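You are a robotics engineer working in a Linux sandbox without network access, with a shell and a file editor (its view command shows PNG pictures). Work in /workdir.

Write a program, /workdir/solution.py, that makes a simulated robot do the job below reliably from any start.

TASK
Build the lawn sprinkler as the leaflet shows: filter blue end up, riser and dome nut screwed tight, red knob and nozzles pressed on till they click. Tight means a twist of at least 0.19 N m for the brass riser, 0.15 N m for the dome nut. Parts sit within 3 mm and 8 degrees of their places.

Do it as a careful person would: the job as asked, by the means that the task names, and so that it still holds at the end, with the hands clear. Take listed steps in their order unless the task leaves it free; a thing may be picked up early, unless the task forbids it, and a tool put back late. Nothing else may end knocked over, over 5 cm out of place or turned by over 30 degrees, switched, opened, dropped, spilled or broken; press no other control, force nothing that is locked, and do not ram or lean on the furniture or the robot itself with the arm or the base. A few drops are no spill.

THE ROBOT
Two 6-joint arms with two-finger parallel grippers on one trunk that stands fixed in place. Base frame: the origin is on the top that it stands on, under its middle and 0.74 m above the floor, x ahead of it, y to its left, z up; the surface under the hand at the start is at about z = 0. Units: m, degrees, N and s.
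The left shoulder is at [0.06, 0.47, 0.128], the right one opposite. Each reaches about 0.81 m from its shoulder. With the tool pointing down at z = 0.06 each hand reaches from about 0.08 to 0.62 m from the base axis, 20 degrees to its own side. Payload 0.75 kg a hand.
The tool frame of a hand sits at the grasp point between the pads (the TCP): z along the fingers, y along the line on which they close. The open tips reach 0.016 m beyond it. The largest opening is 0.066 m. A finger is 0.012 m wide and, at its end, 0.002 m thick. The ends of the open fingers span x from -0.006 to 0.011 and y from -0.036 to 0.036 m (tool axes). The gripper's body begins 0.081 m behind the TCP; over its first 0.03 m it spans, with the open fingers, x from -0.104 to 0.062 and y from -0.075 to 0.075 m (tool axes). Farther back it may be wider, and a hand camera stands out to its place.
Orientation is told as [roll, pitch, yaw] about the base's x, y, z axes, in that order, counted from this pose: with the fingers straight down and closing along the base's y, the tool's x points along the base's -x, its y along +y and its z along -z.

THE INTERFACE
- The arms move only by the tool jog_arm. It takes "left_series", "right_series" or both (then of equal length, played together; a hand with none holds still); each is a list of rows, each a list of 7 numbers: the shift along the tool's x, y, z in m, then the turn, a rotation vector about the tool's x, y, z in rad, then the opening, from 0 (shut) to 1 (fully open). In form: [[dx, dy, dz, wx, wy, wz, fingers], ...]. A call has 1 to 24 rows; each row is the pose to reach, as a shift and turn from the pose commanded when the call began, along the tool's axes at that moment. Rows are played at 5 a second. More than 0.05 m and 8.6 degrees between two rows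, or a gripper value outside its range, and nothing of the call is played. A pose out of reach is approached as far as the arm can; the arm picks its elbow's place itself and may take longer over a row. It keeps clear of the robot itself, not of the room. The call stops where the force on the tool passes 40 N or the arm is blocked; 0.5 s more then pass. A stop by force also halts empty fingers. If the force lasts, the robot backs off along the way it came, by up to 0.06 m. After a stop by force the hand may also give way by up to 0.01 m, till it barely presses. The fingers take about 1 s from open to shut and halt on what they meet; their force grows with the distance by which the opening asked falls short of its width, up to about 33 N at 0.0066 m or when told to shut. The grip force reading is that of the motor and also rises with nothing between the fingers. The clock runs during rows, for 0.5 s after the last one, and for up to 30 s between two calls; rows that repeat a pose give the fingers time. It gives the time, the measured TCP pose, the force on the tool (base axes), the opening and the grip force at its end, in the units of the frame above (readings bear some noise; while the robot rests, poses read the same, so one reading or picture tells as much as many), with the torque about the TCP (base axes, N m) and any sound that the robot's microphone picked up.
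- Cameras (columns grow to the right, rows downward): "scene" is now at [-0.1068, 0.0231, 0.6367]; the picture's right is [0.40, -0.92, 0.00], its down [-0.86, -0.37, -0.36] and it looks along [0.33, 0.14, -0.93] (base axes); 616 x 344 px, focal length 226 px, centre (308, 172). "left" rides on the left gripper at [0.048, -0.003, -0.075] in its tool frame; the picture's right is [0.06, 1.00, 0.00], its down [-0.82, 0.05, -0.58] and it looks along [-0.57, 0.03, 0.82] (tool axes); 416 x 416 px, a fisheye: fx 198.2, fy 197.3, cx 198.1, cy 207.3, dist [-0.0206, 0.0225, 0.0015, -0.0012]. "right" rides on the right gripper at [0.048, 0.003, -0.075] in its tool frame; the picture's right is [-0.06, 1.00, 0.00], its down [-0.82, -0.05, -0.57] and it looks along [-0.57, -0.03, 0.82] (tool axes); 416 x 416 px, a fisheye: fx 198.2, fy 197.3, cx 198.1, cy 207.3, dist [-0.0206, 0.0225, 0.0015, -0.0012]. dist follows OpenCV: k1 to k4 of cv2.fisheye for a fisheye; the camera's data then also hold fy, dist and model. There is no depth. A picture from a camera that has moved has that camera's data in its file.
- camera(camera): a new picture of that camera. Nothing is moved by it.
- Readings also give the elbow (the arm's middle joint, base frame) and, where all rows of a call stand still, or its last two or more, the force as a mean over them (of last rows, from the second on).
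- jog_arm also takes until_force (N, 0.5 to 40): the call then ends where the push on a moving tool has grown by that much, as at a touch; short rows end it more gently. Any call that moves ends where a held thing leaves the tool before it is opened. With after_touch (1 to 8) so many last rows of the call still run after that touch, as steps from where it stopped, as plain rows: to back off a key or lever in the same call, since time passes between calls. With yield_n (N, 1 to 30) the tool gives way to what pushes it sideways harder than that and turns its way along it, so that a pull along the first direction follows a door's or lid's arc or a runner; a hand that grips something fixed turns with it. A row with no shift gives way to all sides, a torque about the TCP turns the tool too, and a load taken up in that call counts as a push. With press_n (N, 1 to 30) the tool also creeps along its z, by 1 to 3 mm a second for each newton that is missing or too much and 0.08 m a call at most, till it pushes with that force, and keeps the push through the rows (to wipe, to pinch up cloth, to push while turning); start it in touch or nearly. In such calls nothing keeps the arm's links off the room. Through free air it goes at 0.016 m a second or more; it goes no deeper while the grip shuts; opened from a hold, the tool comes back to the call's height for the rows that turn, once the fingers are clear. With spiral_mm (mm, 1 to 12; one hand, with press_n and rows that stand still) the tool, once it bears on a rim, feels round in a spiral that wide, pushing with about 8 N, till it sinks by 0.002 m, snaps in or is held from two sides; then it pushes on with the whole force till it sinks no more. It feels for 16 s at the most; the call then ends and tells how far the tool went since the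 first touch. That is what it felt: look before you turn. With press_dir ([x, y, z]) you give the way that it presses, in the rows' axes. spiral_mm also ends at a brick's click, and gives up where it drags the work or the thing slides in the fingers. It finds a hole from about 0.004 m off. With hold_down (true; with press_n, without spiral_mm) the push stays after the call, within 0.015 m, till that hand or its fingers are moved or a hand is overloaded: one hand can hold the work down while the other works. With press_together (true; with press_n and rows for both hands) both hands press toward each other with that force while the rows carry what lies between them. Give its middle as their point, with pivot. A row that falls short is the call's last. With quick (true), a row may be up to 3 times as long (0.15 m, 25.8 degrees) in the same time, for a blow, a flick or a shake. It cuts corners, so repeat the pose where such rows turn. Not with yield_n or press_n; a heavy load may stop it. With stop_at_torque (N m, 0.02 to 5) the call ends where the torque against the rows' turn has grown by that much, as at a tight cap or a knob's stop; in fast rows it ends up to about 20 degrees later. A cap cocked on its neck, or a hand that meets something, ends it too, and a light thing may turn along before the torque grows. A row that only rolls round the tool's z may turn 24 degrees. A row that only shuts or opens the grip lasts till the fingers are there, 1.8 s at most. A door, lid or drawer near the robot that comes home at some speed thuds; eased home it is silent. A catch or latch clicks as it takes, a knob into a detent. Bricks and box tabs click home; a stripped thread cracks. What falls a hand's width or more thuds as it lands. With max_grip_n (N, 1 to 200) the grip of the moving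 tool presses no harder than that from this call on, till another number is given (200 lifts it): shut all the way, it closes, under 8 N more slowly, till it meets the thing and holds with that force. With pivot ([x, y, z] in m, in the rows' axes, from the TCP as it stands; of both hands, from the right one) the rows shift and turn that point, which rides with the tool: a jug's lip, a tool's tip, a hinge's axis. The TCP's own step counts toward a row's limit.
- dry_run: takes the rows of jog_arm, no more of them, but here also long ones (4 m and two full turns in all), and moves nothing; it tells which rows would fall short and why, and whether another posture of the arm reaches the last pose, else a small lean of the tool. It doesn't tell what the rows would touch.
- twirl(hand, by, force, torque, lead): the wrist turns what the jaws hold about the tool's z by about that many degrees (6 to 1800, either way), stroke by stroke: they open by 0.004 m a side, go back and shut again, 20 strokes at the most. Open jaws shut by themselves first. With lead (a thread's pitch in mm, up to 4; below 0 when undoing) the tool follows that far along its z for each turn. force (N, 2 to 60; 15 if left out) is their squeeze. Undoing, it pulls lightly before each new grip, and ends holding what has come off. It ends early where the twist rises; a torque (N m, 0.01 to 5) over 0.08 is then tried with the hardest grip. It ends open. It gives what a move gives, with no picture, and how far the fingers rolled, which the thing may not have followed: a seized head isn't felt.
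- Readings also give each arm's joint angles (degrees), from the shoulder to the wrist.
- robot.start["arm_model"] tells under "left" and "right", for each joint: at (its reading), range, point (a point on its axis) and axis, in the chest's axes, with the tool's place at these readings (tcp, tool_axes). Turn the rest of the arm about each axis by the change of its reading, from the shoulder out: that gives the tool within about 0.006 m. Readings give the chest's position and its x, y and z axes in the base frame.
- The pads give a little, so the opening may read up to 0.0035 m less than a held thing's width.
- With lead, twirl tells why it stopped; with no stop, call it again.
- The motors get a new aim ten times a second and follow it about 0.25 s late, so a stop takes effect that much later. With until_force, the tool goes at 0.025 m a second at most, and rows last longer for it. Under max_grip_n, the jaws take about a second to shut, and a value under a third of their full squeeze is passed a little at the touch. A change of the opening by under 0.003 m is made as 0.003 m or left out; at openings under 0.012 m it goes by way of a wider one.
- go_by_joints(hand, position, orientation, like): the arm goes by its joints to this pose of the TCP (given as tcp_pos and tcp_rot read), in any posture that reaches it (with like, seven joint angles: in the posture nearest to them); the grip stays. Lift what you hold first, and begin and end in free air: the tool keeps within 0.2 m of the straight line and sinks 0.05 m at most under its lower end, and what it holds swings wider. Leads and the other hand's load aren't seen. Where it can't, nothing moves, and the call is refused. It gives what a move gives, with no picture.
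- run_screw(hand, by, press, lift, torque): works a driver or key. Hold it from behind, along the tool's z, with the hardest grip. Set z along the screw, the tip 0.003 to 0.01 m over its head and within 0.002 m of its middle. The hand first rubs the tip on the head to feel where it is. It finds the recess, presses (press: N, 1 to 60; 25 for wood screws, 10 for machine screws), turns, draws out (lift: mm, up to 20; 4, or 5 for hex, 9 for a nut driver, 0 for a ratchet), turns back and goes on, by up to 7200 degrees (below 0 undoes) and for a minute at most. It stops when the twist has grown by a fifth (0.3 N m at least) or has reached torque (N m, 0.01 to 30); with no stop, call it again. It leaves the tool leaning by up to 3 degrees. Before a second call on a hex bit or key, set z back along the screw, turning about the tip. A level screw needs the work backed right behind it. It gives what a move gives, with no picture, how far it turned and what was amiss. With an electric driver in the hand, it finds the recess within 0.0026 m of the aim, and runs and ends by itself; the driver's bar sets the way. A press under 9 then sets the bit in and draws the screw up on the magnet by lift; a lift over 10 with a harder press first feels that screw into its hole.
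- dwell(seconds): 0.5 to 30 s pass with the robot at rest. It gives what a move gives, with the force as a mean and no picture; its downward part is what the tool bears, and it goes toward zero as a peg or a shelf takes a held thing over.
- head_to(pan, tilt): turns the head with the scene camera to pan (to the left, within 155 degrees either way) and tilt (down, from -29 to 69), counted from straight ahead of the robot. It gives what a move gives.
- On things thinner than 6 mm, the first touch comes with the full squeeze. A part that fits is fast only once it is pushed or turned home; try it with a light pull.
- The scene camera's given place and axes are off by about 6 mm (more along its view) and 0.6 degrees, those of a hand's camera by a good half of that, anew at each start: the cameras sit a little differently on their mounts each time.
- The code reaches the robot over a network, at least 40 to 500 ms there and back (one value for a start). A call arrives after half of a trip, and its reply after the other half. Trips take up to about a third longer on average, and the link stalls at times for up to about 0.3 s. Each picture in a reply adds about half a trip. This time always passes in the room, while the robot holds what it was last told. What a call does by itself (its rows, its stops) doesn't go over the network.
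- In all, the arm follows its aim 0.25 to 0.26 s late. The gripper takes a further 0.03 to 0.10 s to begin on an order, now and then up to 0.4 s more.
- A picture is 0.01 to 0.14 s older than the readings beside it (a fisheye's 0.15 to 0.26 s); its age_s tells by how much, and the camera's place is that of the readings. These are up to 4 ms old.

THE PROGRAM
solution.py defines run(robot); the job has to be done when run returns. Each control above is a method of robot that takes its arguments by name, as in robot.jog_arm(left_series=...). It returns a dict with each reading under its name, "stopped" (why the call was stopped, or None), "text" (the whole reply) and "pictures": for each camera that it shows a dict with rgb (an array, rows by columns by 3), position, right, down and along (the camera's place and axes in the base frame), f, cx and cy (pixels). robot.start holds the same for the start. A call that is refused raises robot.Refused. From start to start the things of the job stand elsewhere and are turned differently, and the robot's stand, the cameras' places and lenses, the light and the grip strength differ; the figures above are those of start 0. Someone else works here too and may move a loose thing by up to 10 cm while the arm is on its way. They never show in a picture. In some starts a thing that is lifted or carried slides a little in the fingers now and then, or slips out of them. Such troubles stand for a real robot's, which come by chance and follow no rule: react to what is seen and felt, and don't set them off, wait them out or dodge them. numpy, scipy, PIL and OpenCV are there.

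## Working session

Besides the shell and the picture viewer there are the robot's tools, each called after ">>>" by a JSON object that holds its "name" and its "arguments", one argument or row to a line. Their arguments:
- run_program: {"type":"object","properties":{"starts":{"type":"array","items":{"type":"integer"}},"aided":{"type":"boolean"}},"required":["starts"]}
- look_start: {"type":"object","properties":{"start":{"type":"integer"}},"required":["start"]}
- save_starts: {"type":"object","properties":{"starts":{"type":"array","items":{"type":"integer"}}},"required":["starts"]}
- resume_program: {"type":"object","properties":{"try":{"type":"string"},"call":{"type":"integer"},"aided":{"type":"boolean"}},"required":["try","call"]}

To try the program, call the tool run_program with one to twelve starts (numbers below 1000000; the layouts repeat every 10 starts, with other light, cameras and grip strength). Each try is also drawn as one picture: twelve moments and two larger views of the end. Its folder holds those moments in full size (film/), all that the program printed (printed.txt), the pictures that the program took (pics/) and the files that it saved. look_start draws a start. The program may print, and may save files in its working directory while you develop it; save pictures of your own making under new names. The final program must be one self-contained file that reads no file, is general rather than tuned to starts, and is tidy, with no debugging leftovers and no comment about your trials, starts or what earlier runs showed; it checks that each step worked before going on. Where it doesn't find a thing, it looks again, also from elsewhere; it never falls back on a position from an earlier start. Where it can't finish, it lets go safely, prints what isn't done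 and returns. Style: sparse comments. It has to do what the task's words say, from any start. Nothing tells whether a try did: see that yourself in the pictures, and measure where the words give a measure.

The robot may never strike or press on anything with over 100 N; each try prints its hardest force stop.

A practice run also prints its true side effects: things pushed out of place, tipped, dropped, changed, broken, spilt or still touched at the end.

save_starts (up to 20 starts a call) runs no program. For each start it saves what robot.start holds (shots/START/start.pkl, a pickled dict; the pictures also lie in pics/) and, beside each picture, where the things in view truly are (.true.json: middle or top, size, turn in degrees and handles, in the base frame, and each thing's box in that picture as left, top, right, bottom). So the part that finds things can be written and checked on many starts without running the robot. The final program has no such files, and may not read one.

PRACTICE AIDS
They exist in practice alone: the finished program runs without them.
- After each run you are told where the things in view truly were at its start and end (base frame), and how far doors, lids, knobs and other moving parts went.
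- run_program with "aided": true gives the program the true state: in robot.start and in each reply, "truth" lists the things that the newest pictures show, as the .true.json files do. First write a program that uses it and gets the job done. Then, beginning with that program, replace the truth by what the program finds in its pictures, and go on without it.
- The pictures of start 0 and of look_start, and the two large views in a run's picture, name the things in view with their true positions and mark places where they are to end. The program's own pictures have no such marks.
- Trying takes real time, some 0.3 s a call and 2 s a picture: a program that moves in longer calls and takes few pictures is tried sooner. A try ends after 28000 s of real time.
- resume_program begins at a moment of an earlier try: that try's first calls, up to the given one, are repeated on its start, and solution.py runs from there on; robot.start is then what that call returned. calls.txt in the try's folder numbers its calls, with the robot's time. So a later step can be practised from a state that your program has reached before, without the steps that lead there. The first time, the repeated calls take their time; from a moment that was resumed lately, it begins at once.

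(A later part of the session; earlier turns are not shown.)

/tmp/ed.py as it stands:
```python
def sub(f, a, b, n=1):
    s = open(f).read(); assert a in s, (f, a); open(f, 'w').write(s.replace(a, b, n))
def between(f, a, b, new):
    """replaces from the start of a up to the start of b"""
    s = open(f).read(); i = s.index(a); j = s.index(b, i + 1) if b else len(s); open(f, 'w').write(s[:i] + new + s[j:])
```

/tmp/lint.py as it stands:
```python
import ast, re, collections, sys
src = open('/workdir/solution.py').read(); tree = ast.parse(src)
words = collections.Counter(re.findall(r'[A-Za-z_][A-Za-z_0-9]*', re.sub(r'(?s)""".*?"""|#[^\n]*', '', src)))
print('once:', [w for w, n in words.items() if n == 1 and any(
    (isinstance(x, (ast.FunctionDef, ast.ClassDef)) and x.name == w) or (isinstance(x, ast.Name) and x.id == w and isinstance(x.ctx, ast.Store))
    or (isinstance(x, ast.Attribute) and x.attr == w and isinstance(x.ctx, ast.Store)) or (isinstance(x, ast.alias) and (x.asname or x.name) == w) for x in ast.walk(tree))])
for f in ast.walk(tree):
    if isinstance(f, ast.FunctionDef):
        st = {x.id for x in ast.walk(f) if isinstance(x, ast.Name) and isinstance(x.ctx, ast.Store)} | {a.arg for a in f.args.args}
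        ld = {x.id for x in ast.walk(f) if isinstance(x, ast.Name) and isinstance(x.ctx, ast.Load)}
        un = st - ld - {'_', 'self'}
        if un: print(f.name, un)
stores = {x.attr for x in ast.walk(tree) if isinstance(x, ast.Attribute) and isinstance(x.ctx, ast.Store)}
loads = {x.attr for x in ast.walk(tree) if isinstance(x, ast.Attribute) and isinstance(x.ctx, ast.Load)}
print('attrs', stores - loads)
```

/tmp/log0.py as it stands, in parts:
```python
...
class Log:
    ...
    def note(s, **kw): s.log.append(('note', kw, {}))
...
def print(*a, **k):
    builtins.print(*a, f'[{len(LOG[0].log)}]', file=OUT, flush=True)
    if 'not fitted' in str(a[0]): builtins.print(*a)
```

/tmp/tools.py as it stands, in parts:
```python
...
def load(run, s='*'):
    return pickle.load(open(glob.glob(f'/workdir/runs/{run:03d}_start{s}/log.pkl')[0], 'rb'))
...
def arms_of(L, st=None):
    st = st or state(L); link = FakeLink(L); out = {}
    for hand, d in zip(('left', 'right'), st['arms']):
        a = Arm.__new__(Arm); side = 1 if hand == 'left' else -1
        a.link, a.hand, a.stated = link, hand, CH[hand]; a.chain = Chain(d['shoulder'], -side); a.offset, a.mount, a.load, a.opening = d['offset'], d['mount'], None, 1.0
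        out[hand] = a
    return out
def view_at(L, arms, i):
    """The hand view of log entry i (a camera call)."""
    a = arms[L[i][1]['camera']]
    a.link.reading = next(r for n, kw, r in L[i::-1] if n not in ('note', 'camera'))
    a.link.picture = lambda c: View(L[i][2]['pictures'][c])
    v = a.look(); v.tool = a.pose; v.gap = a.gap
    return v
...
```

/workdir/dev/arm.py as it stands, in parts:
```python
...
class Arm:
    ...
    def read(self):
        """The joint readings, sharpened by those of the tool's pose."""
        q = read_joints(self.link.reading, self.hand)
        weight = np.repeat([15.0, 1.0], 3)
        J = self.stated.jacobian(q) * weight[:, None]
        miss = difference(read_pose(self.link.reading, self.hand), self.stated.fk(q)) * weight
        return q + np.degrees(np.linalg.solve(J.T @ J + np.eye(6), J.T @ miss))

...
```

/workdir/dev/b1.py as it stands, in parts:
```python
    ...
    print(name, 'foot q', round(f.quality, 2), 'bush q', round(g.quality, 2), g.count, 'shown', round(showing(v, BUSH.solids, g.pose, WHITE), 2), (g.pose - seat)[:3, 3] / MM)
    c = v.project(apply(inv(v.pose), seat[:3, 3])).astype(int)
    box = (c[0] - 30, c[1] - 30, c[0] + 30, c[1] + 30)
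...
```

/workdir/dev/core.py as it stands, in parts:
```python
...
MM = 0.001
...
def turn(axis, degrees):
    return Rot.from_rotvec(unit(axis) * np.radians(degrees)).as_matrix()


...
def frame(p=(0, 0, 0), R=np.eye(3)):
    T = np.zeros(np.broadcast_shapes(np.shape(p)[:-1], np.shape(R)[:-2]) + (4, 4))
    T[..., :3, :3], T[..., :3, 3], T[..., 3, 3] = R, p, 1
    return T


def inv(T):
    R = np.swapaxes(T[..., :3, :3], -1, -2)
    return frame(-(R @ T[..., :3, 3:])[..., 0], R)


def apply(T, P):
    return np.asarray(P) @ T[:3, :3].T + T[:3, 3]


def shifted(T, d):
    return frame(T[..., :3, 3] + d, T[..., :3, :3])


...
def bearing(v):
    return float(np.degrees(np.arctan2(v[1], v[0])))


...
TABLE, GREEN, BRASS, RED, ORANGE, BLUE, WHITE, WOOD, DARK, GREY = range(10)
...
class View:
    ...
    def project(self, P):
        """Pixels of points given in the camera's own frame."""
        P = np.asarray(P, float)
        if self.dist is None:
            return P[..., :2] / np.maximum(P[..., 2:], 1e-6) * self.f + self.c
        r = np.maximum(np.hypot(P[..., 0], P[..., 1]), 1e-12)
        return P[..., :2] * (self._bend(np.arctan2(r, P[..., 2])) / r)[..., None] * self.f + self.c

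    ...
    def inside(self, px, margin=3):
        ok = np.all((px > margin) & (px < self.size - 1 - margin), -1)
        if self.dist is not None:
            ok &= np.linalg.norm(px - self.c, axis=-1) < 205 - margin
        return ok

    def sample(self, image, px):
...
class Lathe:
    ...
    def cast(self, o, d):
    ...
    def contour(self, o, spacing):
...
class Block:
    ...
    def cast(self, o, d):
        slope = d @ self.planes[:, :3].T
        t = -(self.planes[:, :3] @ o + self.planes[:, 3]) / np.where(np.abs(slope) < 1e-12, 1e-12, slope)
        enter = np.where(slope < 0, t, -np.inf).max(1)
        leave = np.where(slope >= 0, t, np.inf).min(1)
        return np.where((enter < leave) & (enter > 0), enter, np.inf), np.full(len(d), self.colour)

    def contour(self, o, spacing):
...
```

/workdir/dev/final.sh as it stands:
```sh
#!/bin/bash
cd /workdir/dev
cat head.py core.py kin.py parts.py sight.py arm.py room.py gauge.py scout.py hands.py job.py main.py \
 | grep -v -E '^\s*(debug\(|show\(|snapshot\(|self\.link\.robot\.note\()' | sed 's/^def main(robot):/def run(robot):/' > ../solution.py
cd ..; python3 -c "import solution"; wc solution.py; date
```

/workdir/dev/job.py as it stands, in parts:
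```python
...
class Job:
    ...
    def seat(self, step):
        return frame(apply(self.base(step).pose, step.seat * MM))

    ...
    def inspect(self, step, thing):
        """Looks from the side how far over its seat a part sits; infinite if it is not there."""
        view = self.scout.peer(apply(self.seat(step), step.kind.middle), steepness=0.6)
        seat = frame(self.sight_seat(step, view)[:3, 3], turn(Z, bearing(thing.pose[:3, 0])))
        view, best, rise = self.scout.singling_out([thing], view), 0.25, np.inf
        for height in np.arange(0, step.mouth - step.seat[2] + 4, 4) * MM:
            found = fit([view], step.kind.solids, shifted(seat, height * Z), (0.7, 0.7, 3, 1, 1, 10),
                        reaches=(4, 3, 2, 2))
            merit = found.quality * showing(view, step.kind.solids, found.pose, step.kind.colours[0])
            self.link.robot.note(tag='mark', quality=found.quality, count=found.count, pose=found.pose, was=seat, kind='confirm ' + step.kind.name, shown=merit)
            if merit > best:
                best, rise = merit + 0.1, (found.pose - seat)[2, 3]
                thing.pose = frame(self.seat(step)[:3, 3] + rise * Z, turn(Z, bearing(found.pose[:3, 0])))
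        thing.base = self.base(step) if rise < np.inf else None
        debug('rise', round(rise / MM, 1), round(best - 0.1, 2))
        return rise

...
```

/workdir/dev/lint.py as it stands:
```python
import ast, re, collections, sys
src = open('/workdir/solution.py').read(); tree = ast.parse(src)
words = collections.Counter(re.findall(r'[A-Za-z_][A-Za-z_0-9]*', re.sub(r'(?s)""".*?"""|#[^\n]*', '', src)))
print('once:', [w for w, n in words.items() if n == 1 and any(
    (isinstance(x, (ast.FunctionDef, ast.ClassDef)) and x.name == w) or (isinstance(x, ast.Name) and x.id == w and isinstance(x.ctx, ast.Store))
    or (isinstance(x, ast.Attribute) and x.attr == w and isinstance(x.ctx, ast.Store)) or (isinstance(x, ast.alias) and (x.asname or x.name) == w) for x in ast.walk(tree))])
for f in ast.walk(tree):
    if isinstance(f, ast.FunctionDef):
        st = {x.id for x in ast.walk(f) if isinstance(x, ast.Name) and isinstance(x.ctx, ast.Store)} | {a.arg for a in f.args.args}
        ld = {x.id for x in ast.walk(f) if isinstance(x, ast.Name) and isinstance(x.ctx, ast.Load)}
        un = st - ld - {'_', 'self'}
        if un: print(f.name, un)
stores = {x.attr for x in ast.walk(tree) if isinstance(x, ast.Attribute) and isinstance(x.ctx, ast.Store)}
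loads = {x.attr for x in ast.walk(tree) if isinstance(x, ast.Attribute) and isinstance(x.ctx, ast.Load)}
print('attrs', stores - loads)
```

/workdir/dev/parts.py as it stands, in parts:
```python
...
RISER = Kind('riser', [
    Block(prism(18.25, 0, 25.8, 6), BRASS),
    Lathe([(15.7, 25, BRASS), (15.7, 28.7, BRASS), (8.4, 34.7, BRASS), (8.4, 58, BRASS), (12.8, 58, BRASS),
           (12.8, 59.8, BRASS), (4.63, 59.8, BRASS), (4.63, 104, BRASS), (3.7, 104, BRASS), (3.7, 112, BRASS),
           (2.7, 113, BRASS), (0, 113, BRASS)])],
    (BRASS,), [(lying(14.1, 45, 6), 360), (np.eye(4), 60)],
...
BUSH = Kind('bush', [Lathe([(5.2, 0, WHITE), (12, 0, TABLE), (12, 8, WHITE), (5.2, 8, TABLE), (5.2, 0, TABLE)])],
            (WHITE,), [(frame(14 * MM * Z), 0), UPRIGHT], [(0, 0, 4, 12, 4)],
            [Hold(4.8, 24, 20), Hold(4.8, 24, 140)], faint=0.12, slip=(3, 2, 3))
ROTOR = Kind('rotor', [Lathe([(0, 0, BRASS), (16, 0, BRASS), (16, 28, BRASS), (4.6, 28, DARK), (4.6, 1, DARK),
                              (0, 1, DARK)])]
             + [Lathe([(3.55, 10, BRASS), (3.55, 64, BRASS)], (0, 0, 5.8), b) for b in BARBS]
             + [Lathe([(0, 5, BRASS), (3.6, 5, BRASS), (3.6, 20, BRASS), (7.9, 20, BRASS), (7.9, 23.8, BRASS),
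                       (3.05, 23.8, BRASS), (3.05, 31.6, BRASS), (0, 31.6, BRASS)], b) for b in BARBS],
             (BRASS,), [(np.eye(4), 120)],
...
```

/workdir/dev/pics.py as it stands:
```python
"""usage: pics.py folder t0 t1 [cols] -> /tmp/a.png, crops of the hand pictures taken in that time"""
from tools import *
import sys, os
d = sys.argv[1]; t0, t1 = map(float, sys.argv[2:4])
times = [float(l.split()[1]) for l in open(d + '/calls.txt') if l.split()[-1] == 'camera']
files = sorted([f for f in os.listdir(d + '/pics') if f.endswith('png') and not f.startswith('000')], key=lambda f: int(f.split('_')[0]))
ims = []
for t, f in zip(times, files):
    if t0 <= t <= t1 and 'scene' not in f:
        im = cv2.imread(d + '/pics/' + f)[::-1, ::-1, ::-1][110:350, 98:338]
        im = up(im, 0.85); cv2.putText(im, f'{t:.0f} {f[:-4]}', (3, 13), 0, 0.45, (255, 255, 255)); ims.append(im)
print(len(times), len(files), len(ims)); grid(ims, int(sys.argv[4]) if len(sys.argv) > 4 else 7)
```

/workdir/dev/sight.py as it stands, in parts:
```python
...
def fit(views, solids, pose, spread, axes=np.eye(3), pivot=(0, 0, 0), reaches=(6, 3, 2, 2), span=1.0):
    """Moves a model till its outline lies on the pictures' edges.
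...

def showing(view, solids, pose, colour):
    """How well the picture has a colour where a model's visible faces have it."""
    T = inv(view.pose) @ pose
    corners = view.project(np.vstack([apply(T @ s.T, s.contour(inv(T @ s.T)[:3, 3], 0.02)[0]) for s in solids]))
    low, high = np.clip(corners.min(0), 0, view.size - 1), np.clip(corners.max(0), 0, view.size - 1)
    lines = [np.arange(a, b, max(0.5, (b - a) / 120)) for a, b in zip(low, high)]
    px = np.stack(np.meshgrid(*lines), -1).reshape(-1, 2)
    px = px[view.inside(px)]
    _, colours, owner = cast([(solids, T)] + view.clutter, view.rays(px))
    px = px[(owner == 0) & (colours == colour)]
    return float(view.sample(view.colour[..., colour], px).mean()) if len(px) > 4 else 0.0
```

```bash
cd /workdir/dev; export PYTHONPATH=$PYTHONPATH:.; cat > b2.py <<'E'
from tools import *
import sys
def pixels(view, solids, T):
    corners = view.project(np.vstack([apply(T @ s.T, s.contour(inv(T @ s.T)[:3, 3], 0.02)[0]) for s in solids]))
    low, high = np.clip(corners.min(0), 0, view.size - 1), np.clip(corners.max(0), 0, view.size - 1)
    lines = [np.arange(a, b, max(0.5, (b - a) / 120)) for a, b in zip(low, high)]
    px = np.stack(np.meshgrid(*lines), -1).reshape(-1, 2)
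    return px[view.inside(px)]
def hiding(view, solids, pose, colour):
    T = inv(view.pose) @ pose
    px = pixels(view, solids, T)
    rays = view.rays(px)
    behind = cast(view.clutter, rays)[1] == colour
    hidden = cast([(solids, T)] + view.clutter, rays)[2] == 0
    score = view.sample(view.colour[..., colour], px)
    if min((behind & hidden).sum(), (behind & ~hidden).sum()) < 5: return 0.0
    return score[behind & ~hidden].mean() - score[behind & hidden].mean()
if __name__ == '__main__':
  for run in map(int, sys.argv[1:]):
    for d in sorted(glob.glob(f'/workdir/runs/{run:03d}_start*/log.pkl')):
        L = pickle.load(open(d, 'rb')); s = d.split('start')[1].split('/')[0]
        arms = arms_of(L); out = []; last = None; nb = 0; rotor = None
        for i, (n, kw, r) in enumerate(L):
            if n == 'camera': cam = i
            if n == 'note' and kw.get('kind', '').startswith('confirm') and last != cam:
                last = cam; kind = kw['kind'][8:]
                if kind not in ('riser', 'bush', 'rotor'): continue
                v = view_at(L, arms, cam); seat = kw['was']
                if kind == 'rotor': rotor = kw['pose'][:3, :3]
                z = {'riser': 34, 'rotor': 102, 'bush': 130 if rotor is not None else 94}[kind]
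                foot = frame(seat[:3, 3] - z * MM * Z)
                v.clutter.append((RISER.solids, inv(v.pose) @ shifted(foot, 0.034 * Z)))
                if rotor is not None:
                    v.clutter.append((ROTOR.solids, inv(v.pose) @ frame(foot[:3, 3] + 0.102 * Z, rotor)))
                    v.clutter.append((BUSH.solids, inv(v.pose) @ shifted(foot, 0.094 * Z)))
                at = shifted(foot, (0.130 if rotor is not None else 0.094) * Z)
                out.append(f"{kind[:3]} " + ' '.join(f'{hiding(v, BUSH.solids, shifted(at, h * MM * Z), BRASS):.2f}' for h in (0, 4, 8, 12)) + (f" m{kw['shown']:.2f}" if kind == 'bush' else ''))
        print(s, ' | '.join(out))
E
timeout 570 python3 b2.py 55 56
```

```text
130 ris -0.05 -0.05 -0.02 0.01 | bus 0.59 0.57 0.43 0.25 m0.82 | rot -0.03 -0.04 -0.06 -0.03 | bus 0.78 0.52 0.16 -0.20 m0.95
132 ris -0.03 0.01 0.04 0.05 | bus 0.57 0.55 0.41 0.24 m0.61 | rot -0.04 -0.06 -0.06 0.02 | bus 0.69 0.53 0.17 -0.25 m0.79
133 ris -0.08 -0.06 -0.02 0.02 | bus 0.46 0.61 0.43 0.24 m0.89 | rot -0.01 -0.06 -0.07 0.02 | bus 0.62 0.43 0.24 0.02 m0.90
134 ris -0.01 -0.03 -0.01 0.04 | bus 0.51 0.52 0.42 0.27 m0.73 | rot 0.01 -0.01 0.01 0.03 | bus 0.69 0.44 0.11 -0.20 m0.92
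135 ris 0.02 0.03 0.05 0.05 | bus 0.64 0.55 0.37 0.14 m0.56 | rot -0.02 -0.02 -0.02 -0.03 | bus 0.74 0.55 0.28 -0.09 m0.90
136 ris -0.03 -0.06 -0.09 -0.07 | bus 0.68 0.58 0.48 0.33 m0.58 | rot -0.02 -0.00 0.01 0.03 | bus 0.80 0.42 0.04 -0.26 m0.83
137 ris -0.07 -0.08 -0.05 -0.00 | bus 0.57 0.45 0.31 0.11 m0.84 | rot -0.03 -0.07 -0.08 -0.04 | bus 0.67 0.46 0.17 -0.03 m0.95
138 ris -0.05 -0.06 -0.07 -0.04 | bus 0.66 0.56 0.43 0.27 m0.70 | rot 0.01 -0.05 -0.08 -0.01 | bus 0.70 0.36 -0.00 -0.41 m0.99
139 ris -0.01 -0.01 0.02 0.07 | bus 0.64 0.55 0.42 0.26 m0.76 | rot -0.03 -0.04 -0.03 0.03 | bus 0.79 0.48 0.11 -0.37 m0.91
120 ris -0.08 -0.10 -0.10 -0.06 | bus 0.51 0.50 0.42 0.31 m0.68 | rot -0.03 -0.04 -0.03 0.03 | bus 0.72 0.44 0.18 -0.12 m0.93
124 ris -0.10 -0.12 -0.15 -0.12 | bus 0.47 0.56 0.38 0.17 m0.81 | rot -0.03 -0.08 -0.10 -0.03 | bus 0.68 0.42 0.12 -0.26 m0.87
132 ris -0.04 -0.03 0.01 0.04 | bus 0.65 0.65 0.46 0.27 m0.67 | rot -0.05 -0.07 -0.09 -0.01 | bus 0.71 0.44 0.12 -0.20 m0.64
133 ris -0.08 -0.05 -0.01 0.03 | bus 0.58 0.50 0.33 0.08 m0.80 | rot -0.03 -0.06 -0.06 -0.01 | bus 0.67 0.47 0.15 -0.26 m0.94
135 ris -0.01 0.03 0.07 0.06 | bus 0.65 0.52 0.34 0.09 m0.53 | rot -0.02 -0.06 -0.07 -0.00 | bus 0.69 0.44 0.19 -0.09 m0.72
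138 ris -0.07 -0.08 -0.09 -0.06 | bus 0.59 0.56 0.45 0.31 m0.64 | rot -0.06 -0.07 -0.03 0.09 | bus 0.74 0.48 0.17 -0.25 m0.93
```

```bash
cd /workdir/dev; export PYTHONPATH=$PYTHONPATH:.; python3 - <<'E'
from ed import *
s = open('sight.py').read()
a = s.index('def showing(')
s = s[:a] + '''def pixels_round(view, solids, T):
    corners = view.project(np.vstack([apply(T @ s.T, s.contour(inv(T @ s.T)[:3, 3], 0.02)[0]) for s in solids]))
    low, high = np.clip(corners.min(0), 0, view.size - 1), np.clip(corners.max(0), 0, view.size - 1)
    lines = [np.arange(a, b, max(0.5, (b - a) / 120)) for a, b in zip(low, high)]
    px = np.stack(np.meshgrid(*lines), -1).reshape(-1, 2)
    return px[view.inside(px)]


def showing(view, solids, pose, colour):
    """How well the picture has a colour where a model's visible faces have it."""
    T = inv(view.pose) @ pose
    px = pixels_round(view, solids, T)
    _, colours, owner = cast([(solids, T)] + view.clutter, view.rays(px))
    px = px[(owner == 0) & (colours == colour)]
    return float(view.sample(view.colour[..., colour], px).mean()) if len(px) > 4 else 0.0


def hiding(view, solids, pose, colour):
    """How well the picture lacks a colour of other things just where a model covers them."""
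    T = inv(view.pose) @ pose
    px = pixels_round(view, solids, T)
    px = px[cast(view.clutter, view.rays(px))[1] == colour]
    covered = cast([(solids, T)] + view.clutter, view.rays(px))[2] == 0
    score = view.sample(view.colour[..., colour], px)
    return float(score[~covered].mean() - score[covered].mean()) if 4 < covered.sum() < len(px) - 4 else 0.0
'''
open('sight.py', 'w').write(s)
sub('job.py', """            found = fit([view], step.kind.solids, shifted(seat, height * Z), (0.7, 0.7, 3, 1, 1, 10),
                        reaches=(4, 3, 2, 2))
            merit = found.quality * showing(view, step.kind.solids, found.pose, step.kind.colours[0])
            self.link.robot.note(tag='mark', quality=found.quality, count=found.count, pose=found.pose, was=seat, kind='confirm ' + step.kind.name, shown=merit)
            if merit > best:
                best, rise = merit + 0.1, (found.pose - seat)[2, 3]
                thing.pose = frame(self.seat(step)[:3, 3] + rise * Z, turn(Z, bearing(found.pose[:3, 0])))
""", """            guess = shifted(seat, height * Z)
            pose, quality = fit([view], step.kind.solids, guess, (0.7, 0.7, 3, 1, 1, 10), reaches=(4, 3, 2, 2))[:2]
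            merit = quality * showing(view, step.kind.solids, pose, step.kind.colours[0])
            if step.kind is BUSH and merit < 0.3:  # in the shade, white may be darker than the table
                pose, merit = guess, 0.65 * hiding(view, BUSH.solids, guess, BRASS)
            self.link.robot.note(tag='mark', quality=quality, count=0, pose=pose, was=seat, kind='confirm ' + step.kind.name, shown=merit)
            if merit > best:
                best, rise = merit + 0.1, (pose - seat)[2, 3]
                thing.pose = frame(self.seat(step)[:3, 3] + rise * Z, turn(Z, bearing(pose[:3, 0])))
""")
sub('b1.py', "    c = v.project", "    print([round(hiding(v, BUSH.solids, shifted(seat, h * MM * Z), BRASS), 2) for h in (0, 4, 8, 12)])\n    c = v.project")
E
python3 b1.py 582_left 589_left 585_left 587_left
cd ../runs/057_start149; head -c 0 calls.txt; ls pics | head -3; cd ../../dev; python3 pics.py ../runs/057_start149 0 10 >/dev/null 2>&1
```

```text
582_left foot q 0.68 bush q 0.34 44 shown 0.2 [ 0.37 -0.19 -0.31]
[0.6, 0.46, 0.28, 0.08]
589_left foot q 0.48 bush q 0.47 57 shown 0.31 [-0.   -0.24  3.68]
[0.44, 0.66, 0.51, 0.34]
585_left foot q 0.77 bush q 0.5 74 shown 0.66 [0.53 0.06 0.81]
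[0.66, 0.52, 0.28, 0.02]
587_left foot q 0.7 bush q 0.26 58 shown 0.36 [ 0.07 -0.47 -0.45]
[0.7, 0.5, 0.28, -0.01]
000_left.json
000_left.png
000_right.json
```

View /workdir/runs/057_start149/film.png

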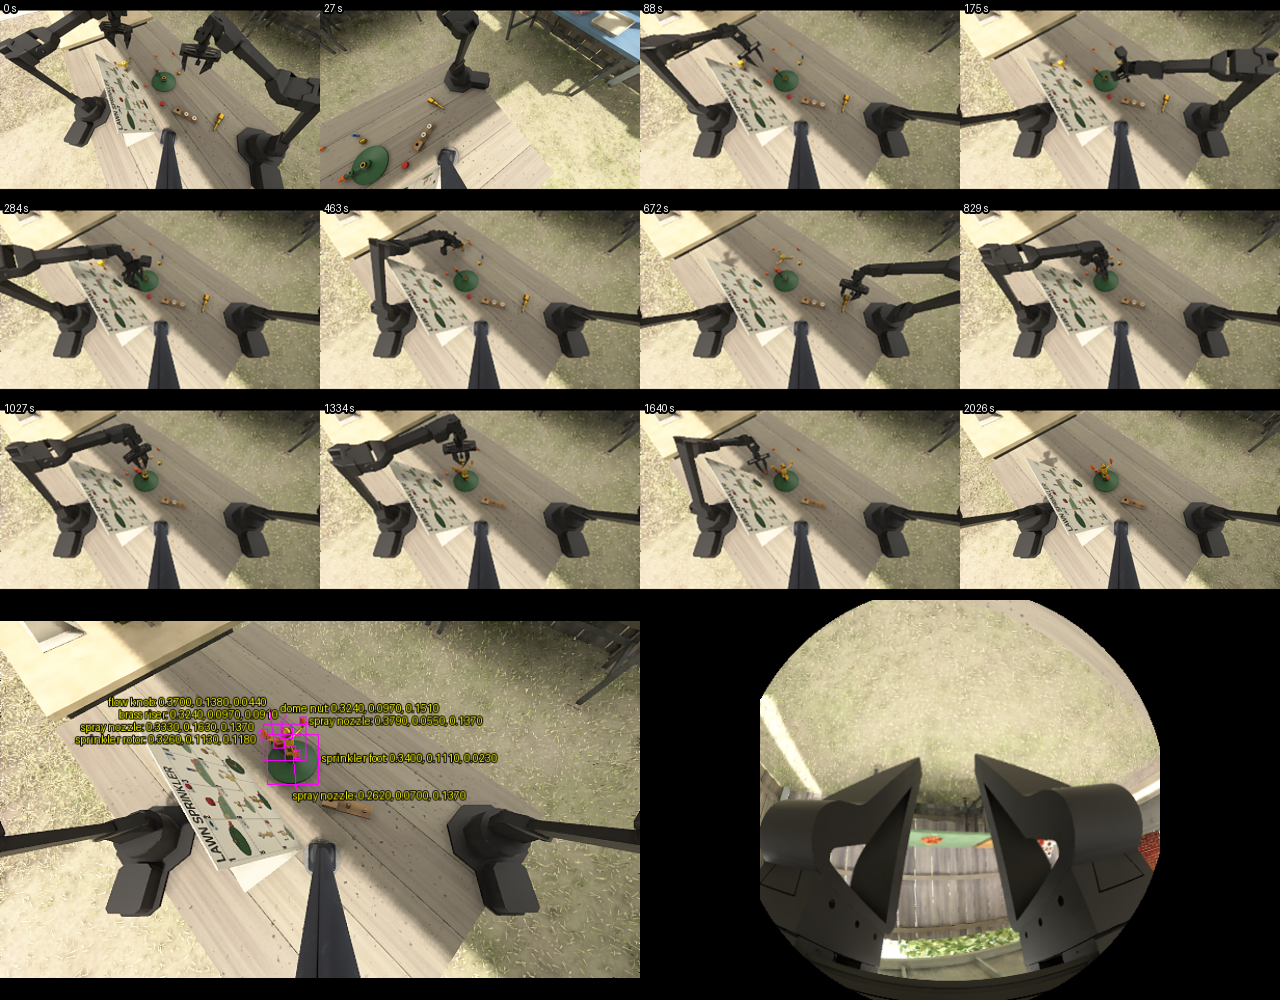

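```bash
cd /workdir/dev; export PYTHONPATH=$PYTHONPATH:.; ./final.sh; python3 lint.py; awk 'length>120' ../solution.py; grep -nE "debug|note\(|truth|snapshot|show\(" ../solution.py; cp ../solution.py final_v5.txt; diff final_v4.txt final_v5.txt | wc -l
```

```text
  2310  13911 112968 solution.py
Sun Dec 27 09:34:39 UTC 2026
once: []
contour {'o'}
slip_on {'seat', 'step'}
attrs set()
43
```

>>> {"name": "run_program", "arguments": {
  "starts": [142,150,151,152,153,154,155,156,157,158,159]
}}

```text
start 142: the program ran to its end; ended at 2050 s after 1124 calls; force stops 0; side effects: none; picture: runs/058_start142/film.png
truly, at the start (base frame, m): sprinkler foot middle [0.296, 0.021, 0.023], turned 43.0 degrees; water filter middle [0.681, -0.211, 0.018], turned -162.0 degrees; nylon bush middle [0.628, -0.181, 0.018], turned 96.0 degrees; nylon bush middle [0.623, -0.132, 0.018], turned 96.0 degrees; sprinkler rotor middle [0.11, 0.235, 0.016], turned -124.0 degrees; brass riser middle [0.376, -0.125, 0.013], turned -168.0 degrees; spray nozzle middle [0.486, 0.055, 0.008], turned -156.0 degrees; spray nozzle middle [0.387, 0.159, 0.008], turned -126.0 degrees; spray nozzle middle [0.138, 0.115, 0.008], turned 35.0 degrees; dome nut middle [0.52, -0.396, 0.012], turned -43.0 degrees; flow knob middle [0.461, -0.276, 0.008], turned 24.0 degrees; parts board middle [0.622, -0.13, 0.01], turned 96.0 degrees; leaflet middle [0.176, -0.263, 0.133], turned 144.0 degrees
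truly, at the end (base frame, m): sprinkler foot middle [0.296, 0.021, 0.023], turned 43.0 degrees; nylon bush middle [0.28, 0.007, 0.134], turned -104.0 degrees; sprinkler rotor middle [0.296, 0.003, 0.118], turned -105.0 degrees; brass riser middle [0.28, 0.007, 0.091], turned 65.0 degrees; spray nozzle middle [0.232, -0.041, 0.137], turned 150.0 degrees; spray nozzle middle [0.262, 0.073, 0.137], turned 17.0 degrees; spray nozzle middle [0.345, -0.01, 0.137], turned 104.0 degrees; dome nut middle [0.28, 0.007, 0.151], turned 167.0 degrees; flow knob middle [0.326, 0.049, 0.044], turned 23.0 degrees
the red knob is in place
the filter is in place
the riser is in place
the bush is in place
the rotor is in place
the bush is in place
the dome nut is in place
the nozzle is in place
the nozzle is in place
the nozzle is in place
the sprinkler is built

start 150: the program ran to its end; ended at 1818 s after 1090 calls; force stops 0; side effects: none; picture: runs/058_start150/film.png
truly, at the start (base frame, m): sprinkler foot middle [0.157, 0.073, 0.023], turned -90.0 degrees; water filter middle [0.09, -0.241, 0.018], turned -89.0 degrees; nylon bush middle [0.354, -0.164, 0.018], turned 108.0 degrees; nylon bush middle [0.339, -0.117, 0.018], turned 108.0 degrees; sprinkler rotor middle [0.313, 0.336, 0.016], turned -76.0 degrees; brass riser middle [0.03, -0.11, 0.013], turned -17.0 degrees; spray nozzle middle [0.278, 0.195, 0.008], turned -6.0 degrees; spray nozzle middle [0.196, 0.524, 0.008], turned 153.0 degrees; spray nozzle middle [0.201, 0.211, 0.008], turned 16.0 degrees; dome nut middle [0.346, 0.085, 0.012], turned -105.0 degrees; flow knob middle [0.216, -0.259, 0.008], turned -132.0 degrees; parts board middle [0.338, -0.115, 0.01], turned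 108.0 degrees
truly, at the end (base frame, m): sprinkler foot middle [0.201, 0.075, 0.023], turned -87.0 degrees; nylon bush middle [0.199, 0.096, 0.134], turned 62.0 degrees; sprinkler rotor middle [0.204, 0.112, 0.118], turned -16.0 degrees; brass riser middle [0.2, 0.096, 0.091], turned 123.0 degrees; spray nozzle middle [0.217, 0.161, 0.137], turned 29.0 degrees; spray nozzle middle [0.133, 0.079, 0.137], turned 115.0 degrees; spray nozzle middle [0.247, 0.048, 0.137], turned 88.0 degrees; dome nut middle [0.2, 0.096, 0.151], turned -102.0 degrees; flow knob middle [0.203, 0.034, 0.044], turned -171.0 degrees
the red knob is in place
the filter is in place
the riser is in place
the bush is in place
the rotor is in place
the bush is in place
the dome nut is in place
the nozzle is in place
the nozzle is in place
the nozzle is in place
the sprinkler is built

start 151: the program ran to its end; ended at 2304 s after 1184 calls; force stops 0; side effects: none; picture: runs/058_start151/film.png
truly, at the start (base frame, m): sprinkler foot middle [0.347, 0.125, 0.023], turned 134.0 degrees; water filter middle [0.439, -0.097, 0.018], turned 47.0 degrees; nylon bush middle [0.17, -0.082, 0.018], turned 35.0 degrees; nylon bush middle [0.211, -0.054, 0.018], turned 35.0 degrees; sprinkler rotor middle [0.52, 0.339, 0.016], turned 32.0 degrees; brass riser middle [0.547, 0.035, 0.013], turned -88.0 degrees; spray nozzle middle [0.483, 0.183, 0.008], turned 161.0 degrees; spray nozzle middle [0.479, -0.01, 0.008], turned 53.0 degrees; spray nozzle middle [0.596, 0.22, 0.008], turned 158.0 degrees; dome nut middle [0.419, -0.041, 0.012], turned -31.0 degrees; flow knob middle [0.387, -0.13, 0.008], turned -137.0 degrees; leaflet middle [0.226, 0.301, 0.133], turned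 58.0 degrees; parts board middle [0.213, -0.052, 0.01], turned 35.0 degrees
truly, at the end (base frame, m): sprinkler foot middle [0.398, 0.098, 0.023], turned 131.0 degrees; nylon bush middle [0.412, 0.081, 0.134], turned 32.0 degrees; sprinkler rotor middle [0.429, 0.083, 0.118], turned -87.0 degrees; brass riser middle [0.411, 0.082, 0.091], turned -117.0 degrees; spray nozzle middle [0.381, 0.021, 0.137], turned 61.0 degrees; spray nozzle middle [0.479, 0.086, 0.137], turned 27.0 degrees; spray nozzle middle [0.375, 0.138, 0.137], turned 108.0 degrees; dome nut middle [0.411, 0.082, 0.151], turned 160.0 degrees; flow knob middle [0.371, 0.129, 0.044], turned 163.0 degrees
the red knob is in place
the filter is in place
the riser is in place
the bush is in place
the rotor is in place
the bush is in place
the dome nut is in place
the nozzle is in place
the nozzle is in place
the nozzle is in place
the sprinkler is built

start 152: the program ran to its end; ended at 1963 s after 1146 calls; force stops 0; side effects: none; picture: runs/058_start152/film.png
truly, at the start (base frame, m): sprinkler foot middle [0.296, 0.021, 0.023], turned 43.0 degrees; water filter middle [0.681, -0.211, 0.018], turned -162.0 degrees; nylon bush middle [0.628, -0.181, 0.018], turned 96.0 degrees; nylon bush middle [0.623, -0.132, 0.018], turned 96.0 degrees; sprinkler rotor middle [0.11, 0.235, 0.016], turned -124.0 degrees; brass riser middle [0.376, -0.125, 0.013], turned -168.0 degrees; spray nozzle middle [0.486, 0.055, 0.008], turned -156.0 degrees; spray nozzle middle [0.387, 0.159, 0.008], turned -126.0 degrees; spray nozzle middle [0.138, 0.115, 0.008], turned 35.0 degrees; dome nut middle [0.52, -0.396, 0.012], turned -43.0 degrees; flow knob middle [0.461, -0.276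, 0.008], turned 24.0 degrees; parts board middle [0.622, -0.13, 0.01], turned 96.0 degrees; leaflet middle [0.176, -0.263, 0.133], turned 144.0 degrees
truly, at the end (base frame, m): sprinkler foot middle [0.296, 0.019, 0.023], turned 42.0 degrees; sprinkler rotor middle [0.297, 0.003, 0.118], turned -97.0 degrees; brass riser middle [0.281, 0.005, 0.091], turned 47.0 degrees; spray nozzle middle [0.239, -0.049, 0.137], turned -144.0 degrees; spray nozzle middle [0.254, 0.068, 0.137], turned 25.0 degrees; spray nozzle middle [0.348, -0.004, 0.137], turned -56.0 degrees; dome nut middle [0.281, 0.005, 0.151], turned -109.0 degrees; flow knob middle [0.327, 0.046, 0.044], turned 22.0 degrees
the red knob is in place
the filter is in place
the riser is in place
the bush is in place
the rotor is in place
the bush is in place
the dome nut is in place
the nozzle is in place
the nozzle is in place
the nozzle is in place
the sprinkler is built

start 153: the simulator could not run this start; take another

start 154: the program ran to its end; ended at 1945 s after 1175 calls; force stops 0; side effects: none; picture: runs/058_start154/film.png
truly, at the start (base frame, m): sprinkler foot middle [0.418, 0.098, 0.023], turned 34.0 degrees; water filter middle [0.279, 0.137, 0.007], turned -26.0 degrees; nylon bush middle [0.22, -0.199, 0.018], turned 35.0 degrees; nylon bush middle [0.261, -0.17, 0.018], turned 35.0 degrees; sprinkler rotor middle [0.5, 0.338, 0.016], turned 36.0 degrees; brass riser middle [0.278, -0.008, 0.013], turned -57.0 degrees; spray nozzle middle [0.43, -0.111, 0.008], turned 7.0 degrees; spray nozzle middle [0.658, 0.294, 0.008], turned -145.0 degrees; spray nozzle middle [0.662, 0.212, 0.008], turned 27.0 degrees; dome nut middle [0.176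, -0.021, 0.012], turned 37.0 degrees; flow knob middle [0.191, 0.107, 0.008], turned -102.0 degrees; parts board middle [0.263, -0.169, 0.01], turned 35.0 degrees
truly, at the end (base frame, m): sprinkler foot middle [0.416, 0.095, 0.023], turned 32.0 degrees; nylon bush middle [0.399, 0.084, 0.134], turned 54.0 degrees; sprinkler rotor middle [0.416, 0.084, 0.118], turned -89.0 degrees; brass riser middle [0.398, 0.084, 0.091], turned 117.0 degrees; spray nozzle middle [0.366, 0.024, 0.137], turned 2.0 degrees; spray nozzle middle [0.467, 0.085, 0.137], turned 90.0 degrees; spray nozzle middle [0.363, 0.142, 0.137], turned 121.0 degrees; dome nut middle [0.398, 0.084, 0.151], turned 134.0 degrees; flow knob middle [0.451, 0.117, 0.044], turned -44.0 degrees
the red knob is in place
the filter sits askew in the fingers
the filter is in place
the riser is in place
the bush is in place
the rotor is in place
the bush is in place
the dome nut is in place
the nozzle is in place
the nozzle is in place
the nozzle is in place
the sprinkler is built

start 155: the program ran to its end; ended at 2138 s after 1200 calls; force stops 0; side effects: none; picture: runs/058_start155/film.png
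truly, at the start (base frame, m): sprinkler foot middle [0.318, 0.022, 0.023], turned -44.0 degrees; water filter middle [0.299, -0.126, 0.018], turned -99.0 degrees; nylon bush middle [0.531, -0.18, 0.018], turned 127.0 degrees; nylon bush middle [0.501, -0.139, 0.018], turned 127.0 degrees; sprinkler rotor middle [0.133, 0.171, 0.016], turned -128.0 degrees; brass riser middle [0.518, -0.263, 0.013], turned -54.0 degrees; spray nozzle middle [0.16, 0.34, 0.008], turned 23.0 degrees; spray nozzle middle [0.075, 0.01, 0.008], turned -69.0 degrees; spray nozzle middle [0.099, 0.345, 0.008], turned 23.0 degrees; dome nut middle [0.598, -0.139, 0.012], turned 161.0 degrees; flow knob middle [0.397, -0.219, 0.008], turned -31.0 degrees; leaflet middle [0.183, -0.297, 0.133], turned 150.0 degrees
truly, at the end (base frame, m): sprinkler foot middle [0.317, 0.022, 0.023], turned -44.0 degrees; nylon bush middle [0.301, 0.037, 0.134], turned 172.0 degrees; sprinkler rotor middle [0.316, 0.03, 0.118], turned -116.0 degrees; brass riser middle [0.302, 0.037, 0.091], turned -121.0 degrees; spray nozzle middle [0.245, -0.001, 0.137], turned 53.0 degrees; spray nozzle middle [0.296, 0.105, 0.137], turned 11.0 degrees; spray nozzle middle [0.362, 0.008, 0.137], turned 144.0 degrees; dome nut middle [0.302, 0.037, 0.151], turned 80.0 degrees; flow knob middle [0.346, -0.007, 0.044], turned -110.0 degrees
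the red knob is in place
the filter is in place
the riser is in place
the bush is in place
the rotor is in place
the bush is in place
the dome nut is not in the fingers
the dome nut is in place
the nozzle is not where it was
the nozzle is in place
the nozzle is in place
the nozzle is in place
the sprinkler is built

start 156: the program ran to its end; ended at 1718 s after 1096 calls; force stops 0; side effects: none; picture: runs/058_start156/film.png
truly, at the start (base frame, m): sprinkler foot middle [0.191, 0.141, 0.023], turned -138.0 degrees; water filter middle [0.287, 0.236, 0.018], turned 124.0 degrees; nylon bush middle [0.398, 0.469, 0.018], turned -112.0 degrees; nylon bush middle [0.38, 0.423, 0.018], turned -112.0 degrees; sprinkler rotor middle [0.028, -0.174, 0.016], turned 146.0 degrees; brass riser middle [0.141, 0.334, 0.013], turned -4.0 degrees; spray nozzle middle [0.037, 0.165, 0.008], turned -126.0 degrees; spray nozzle middle [-0.019, 0.211, 0.008], turned 99.0 degrees; spray nozzle middle [0.093, -0.022, 0.008], turned -139.0 degrees; dome nut middle [0.191, 0.42, 0.012], turned -55.0 degrees; flow knob middle [0.442, 0.353, 0.008], turned 166.0 degrees; parts board middle [0.379, 0.421, 0.01], turned -112.0 degrees; leaflet middle [0.525, 0.07, 0.133], turned -151.0 degrees
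truly, at the end (base frame, m): sprinkler foot middle [0.191, 0.142, 0.023], turned -138.0 degrees; sprinkler rotor middle [0.19, 0.157, 0.118], turned 87.0 degrees; brass riser middle [0.206, 0.157, 0.091], turned -119.0 degrees; spray nozzle middle [0.238, 0.096, 0.137], turned 11.0 degrees; spray nozzle middle [0.243, 0.214, 0.137], turned 114.0 degrees; spray nozzle middle [0.139, 0.16, 0.137], turned 29.0 degrees; dome nut middle [0.206, 0.157, 0.151], turned 5.0 degrees; flow knob middle [0.16, 0.115, 0.044], turned 166.0 degrees
the red knob is in place
the filter is in place
the riser is in place
the bush is in place
the rotor is in place
the bush is in place
the dome nut is in place
the nozzle is in place
the nozzle is in place
the nozzle is in place
the sprinkler is built

start 157: the program ran to its end; ended at 1805 s after 1054 calls; force stops 0; side effects: none; picture: runs/058_start157/film.png
truly, at the start (base frame, m): sprinkler foot middle [0.302, -0.095, 0.023], turned 24.0 degrees; water filter middle [0.163, -0.352, 0.018], turned 169.0 degrees; nylon bush middle [0.219, -0.385, 0.018], turned 84.0 degrees; nylon bush middle [0.225, -0.335, 0.018], turned 84.0 degrees; sprinkler rotor middle [0.068, 0.188, 0.016], turned 74.0 degrees; brass riser middle [0.076, -0.098, 0.013], turned 77.0 degrees; spray nozzle middle [0.219, 0.138, 0.008], turned -140.0 degrees; spray nozzle middle [0.127, 0.073, 0.008], turned 66.0 degrees; spray nozzle middle [0.203, 0.298, 0.008], turned 24.0 degrees; dome nut middle [0.252, -0.472, 0.012], turned 35.0 degrees; flow knob middle [0.299, -0.384, 0.008], turned 164.0 degrees; parts board middle [0.225, -0.333, 0.01], turned 84.0 degrees
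truly, at the end (base frame, m): sprinkler foot middle [0.302, -0.096, 0.023], turned 23.0 degrees; sprinkler rotor middle [0.273, -0.119, 0.118], turned 146.0 degrees; brass riser middle [0.283, -0.105, 0.091], turned -177.0 degrees; spray nozzle middle [0.245, -0.161, 0.137], turned -13.0 degrees; spray nozzle middle [0.35, -0.109, 0.137], turned -66.0 degrees; spray nozzle middle [0.252, -0.044, 0.137], turned -68.0 degrees; dome nut middle [0.283, -0.105, 0.151], turned 64.0 degrees; flow knob middle [0.34, -0.08, 0.044], turned 163.0 degrees
the red knob is in place
the filter is in place
the riser is in place
the bush is in place
the rotor is in place
the bush is in place
the dome nut is in place
the nozzle is not where it was
the nozzle is in place
the nozzle is in place
the nozzle is in place
the sprinkler is built

start 158: the program ran to its end; ended at 2556 s after 1517 calls; force stops 0; side effects: none; picture: runs/058_start158/film.png
truly, at the start (base frame, m): sprinkler foot middle [0.291, 0.113, 0.023], turned -103.0 degrees; water filter middle [0.038, -0.141, 0.018], turned -26.0 degrees; nylon bush middle [0.108, -0.168, 0.018], turned 92.0 degrees; nylon bush middle [0.107, -0.118, 0.018], turned 92.0 degrees; sprinkler rotor middle [0.009, 0.271, 0.016], turned 147.0 degrees; brass riser middle [0.287, -0.371, 0.013], turned -149.0 degrees; spray nozzle middle [0.215, 0.282, 0.008], turned 121.0 degrees; spray nozzle middle [0.06, 0.124, 0.008], turned -175.0 degrees; spray nozzle middle [0.321, 0.274, 0.008], turned 87.0 degrees; dome nut middle [0.193, -0.333, 0.012], turned 75.0 degrees; flow knob middle [-0.008, -0.297, 0.008], turned 178.0 degrees; parts board middle [0.107, -0.116, 0.01], turned 92.0 degrees
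truly, at the end (base frame, m): sprinkler foot middle [0.291, 0.113, 0.023], turned -103.0 degrees; sprinkler rotor middle [0.292, 0.118, 0.118], turned 166.0 degrees; brass riser middle [0.296, 0.134, 0.091], turned 120.0 degrees; spray nozzle middle [0.247, 0.181, 0.137], turned 63.0 degrees; spray nozzle middle [0.28, 0.068, 0.137], turned 4.0 degrees; spray nozzle middle [0.362, 0.153, 0.137], turned 123.0 degrees; dome nut middle [0.296, 0.134, 0.151], turned 101.0 degrees; flow knob middle [0.282, 0.073, 0.044], turned 148.0 degrees
the red knob is in place
the filter is in place
the riser is in place
the bush is in place
the rotor is in place
the bush is in place
the dome nut is not where it was
the right arm was held up: out of reach
the dome nut is in place
the nozzle sits askew in the fingers
the nozzle is in place
the nozzle is in place
the nozzle is in place
the sprinkler is built

start 159: the program ran to its end; ended at 2250 s after 1171 calls; force stops 0; side effects: none; picture: runs/058_start159/film.png
truly, at the start (base frame, m): sprinkler foot middle [0.392, 0.111, 0.023], turned 42.0 degrees; water filter middle [0.517, -0.015, 0.018], turned -119.0 degrees; nylon bush middle [0.146, -0.129, 0.018], turned 73.0 degrees; nylon bush middle [0.161, -0.081, 0.018], turned 73.0 degrees; sprinkler rotor middle [0.479, 0.415, 0.016], turned -113.0 degrees; brass riser middle [0.149, -0.26, 0.013], turned 157.0 degrees; spray nozzle middle [0.315, 0.211, 0.008], turned 143.0 degrees; spray nozzle middle [0.663, 0.076, 0.008], turned 43.0 degrees; dome nut middle [0.47, 0.006, 0.012], turned -120.0 degrees; flow knob middle [0.203, 0.071, 0.008], turned 150.0 degrees; parts board middle [0.161, -0.079, 0.01], turned 73.0 degrees; leaflet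 middle [0.142, 0.254, 0.133], turned 37.0 degrees
truly, at the end (base frame, m): sprinkler foot middle [0.394, 0.11, 0.023], turned 40.0 degrees; nylon bush middle [0.378, 0.097, 0.134], turned 16.0 degrees; sprinkler rotor middle [0.37, 0.082, 0.118], turned 151.0 degrees; brass riser middle [0.378, 0.097, 0.091], turned 178.0 degrees; spray nozzle middle [0.343, 0.156, 0.137], turned 91.0 degrees; spray nozzle middle [0.446, 0.098, 0.137], turned 176.0 degrees; spray nozzle middle [0.345, 0.038, 0.137], turned -65.0 degrees; dome nut middle [0.378, 0.097, 0.151], turned 77.0 degrees; flow knob middle [0.425, 0.137, 0.044], turned 180.0 degrees
the red knob is in place
the filter is in place
the riser is in place
the bush is in place
the rotor is in place
the bush is in place
the dome nut is in place
the nozzle is in place
the nozzle is in place
the nozzle is in place
the sprinkler is built
```

```bash
cd /workdir/dev; export PYTHONPATH=$PYTHONPATH:.; ls ../runs/058_start151/film; python3 - <<'E'
from tools import *
import os
for s in (151,):
    d = f'/workdir/runs/058_start{s}/film/'
    for f in sorted(os.listdir(d)):
        if not f.endswith('png'): continue
        im = cv2.imread(d + f).astype(int); g = (im[..., 1] > im[..., 2] + 18) & (im[..., 1] > im[..., 0] + 8) & (im[..., 1] < 130)
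        n, lab, st, c = cv2.connectedComponentsWithStats(g.astype(np.uint8))
        k = 1 + st[1:, 4].argmax(); print(f, im.shape[:2], st[k], c[k].round(1))
E
sed -n 1,60p ../runs/058_start151/calls.txt | grep -n head_to
```

```text
00_0s.png
01_32s.png
02_114s.png
03_194s.png
04_309s.png
05_608s.png
06_752s.png
07_1030s.png
08_1268s.png
09_1564s.png
10_2134s.png
11_2304s.png
00_0s.png (400, 640) [ 309  150   58   47 1866] [338.4 173.2]
01_32s.png (400, 640) [ 254  119   58   48 2025] [283.  142.7]
02_114s.png (400, 640) [ 265  106   55   46 1744] [292.6 128.6]
03_194s.png (400, 640) [ 265  106   55   46 1730] [292.2 128.6]
04_309s.png (400, 640) [ 265  106   55   46 1735] [292.5 128.5]
05_608s.png (400, 640) [ 265  106   55   46 1267] [298.3 131.7]
06_752s.png (400, 640) [ 264  106   57   46 1592] [295.  128.7]
07_1030s.png (400, 640) [ 266  106   55   46 1311] [297.6 131.1]
08_1268s.png (400, 640) [ 265  108   56   43 1339] [295.6 131. ]
09_1564s.png (400, 640) [ 266  108   55   44 1372] [295.6 131. ]
10_2134s.png (400, 640) [ 266  108   55   44 1367] [295.6 131. ]
11_2304s.png (400, 640) [ 274  107   48   46 1175] [300.6 133.1]
4:4 4.7 s head_to
6:6 8.2 s head_to
12:12 24.5 s head_to
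14:14 28.3 s head_to
16:16 31.3 s head_to
```

```bash
cd /workdir/dev; export PYTHONPATH=$PYTHONPATH:.; python3 pics.py ../runs/058_start158 1050 1800 10; cp /tmp/a.png /tmp/b.png; python3 pics.py ../runs/058_start155 1100 1480 10
```

```text
168 168 32
144 144 11
```

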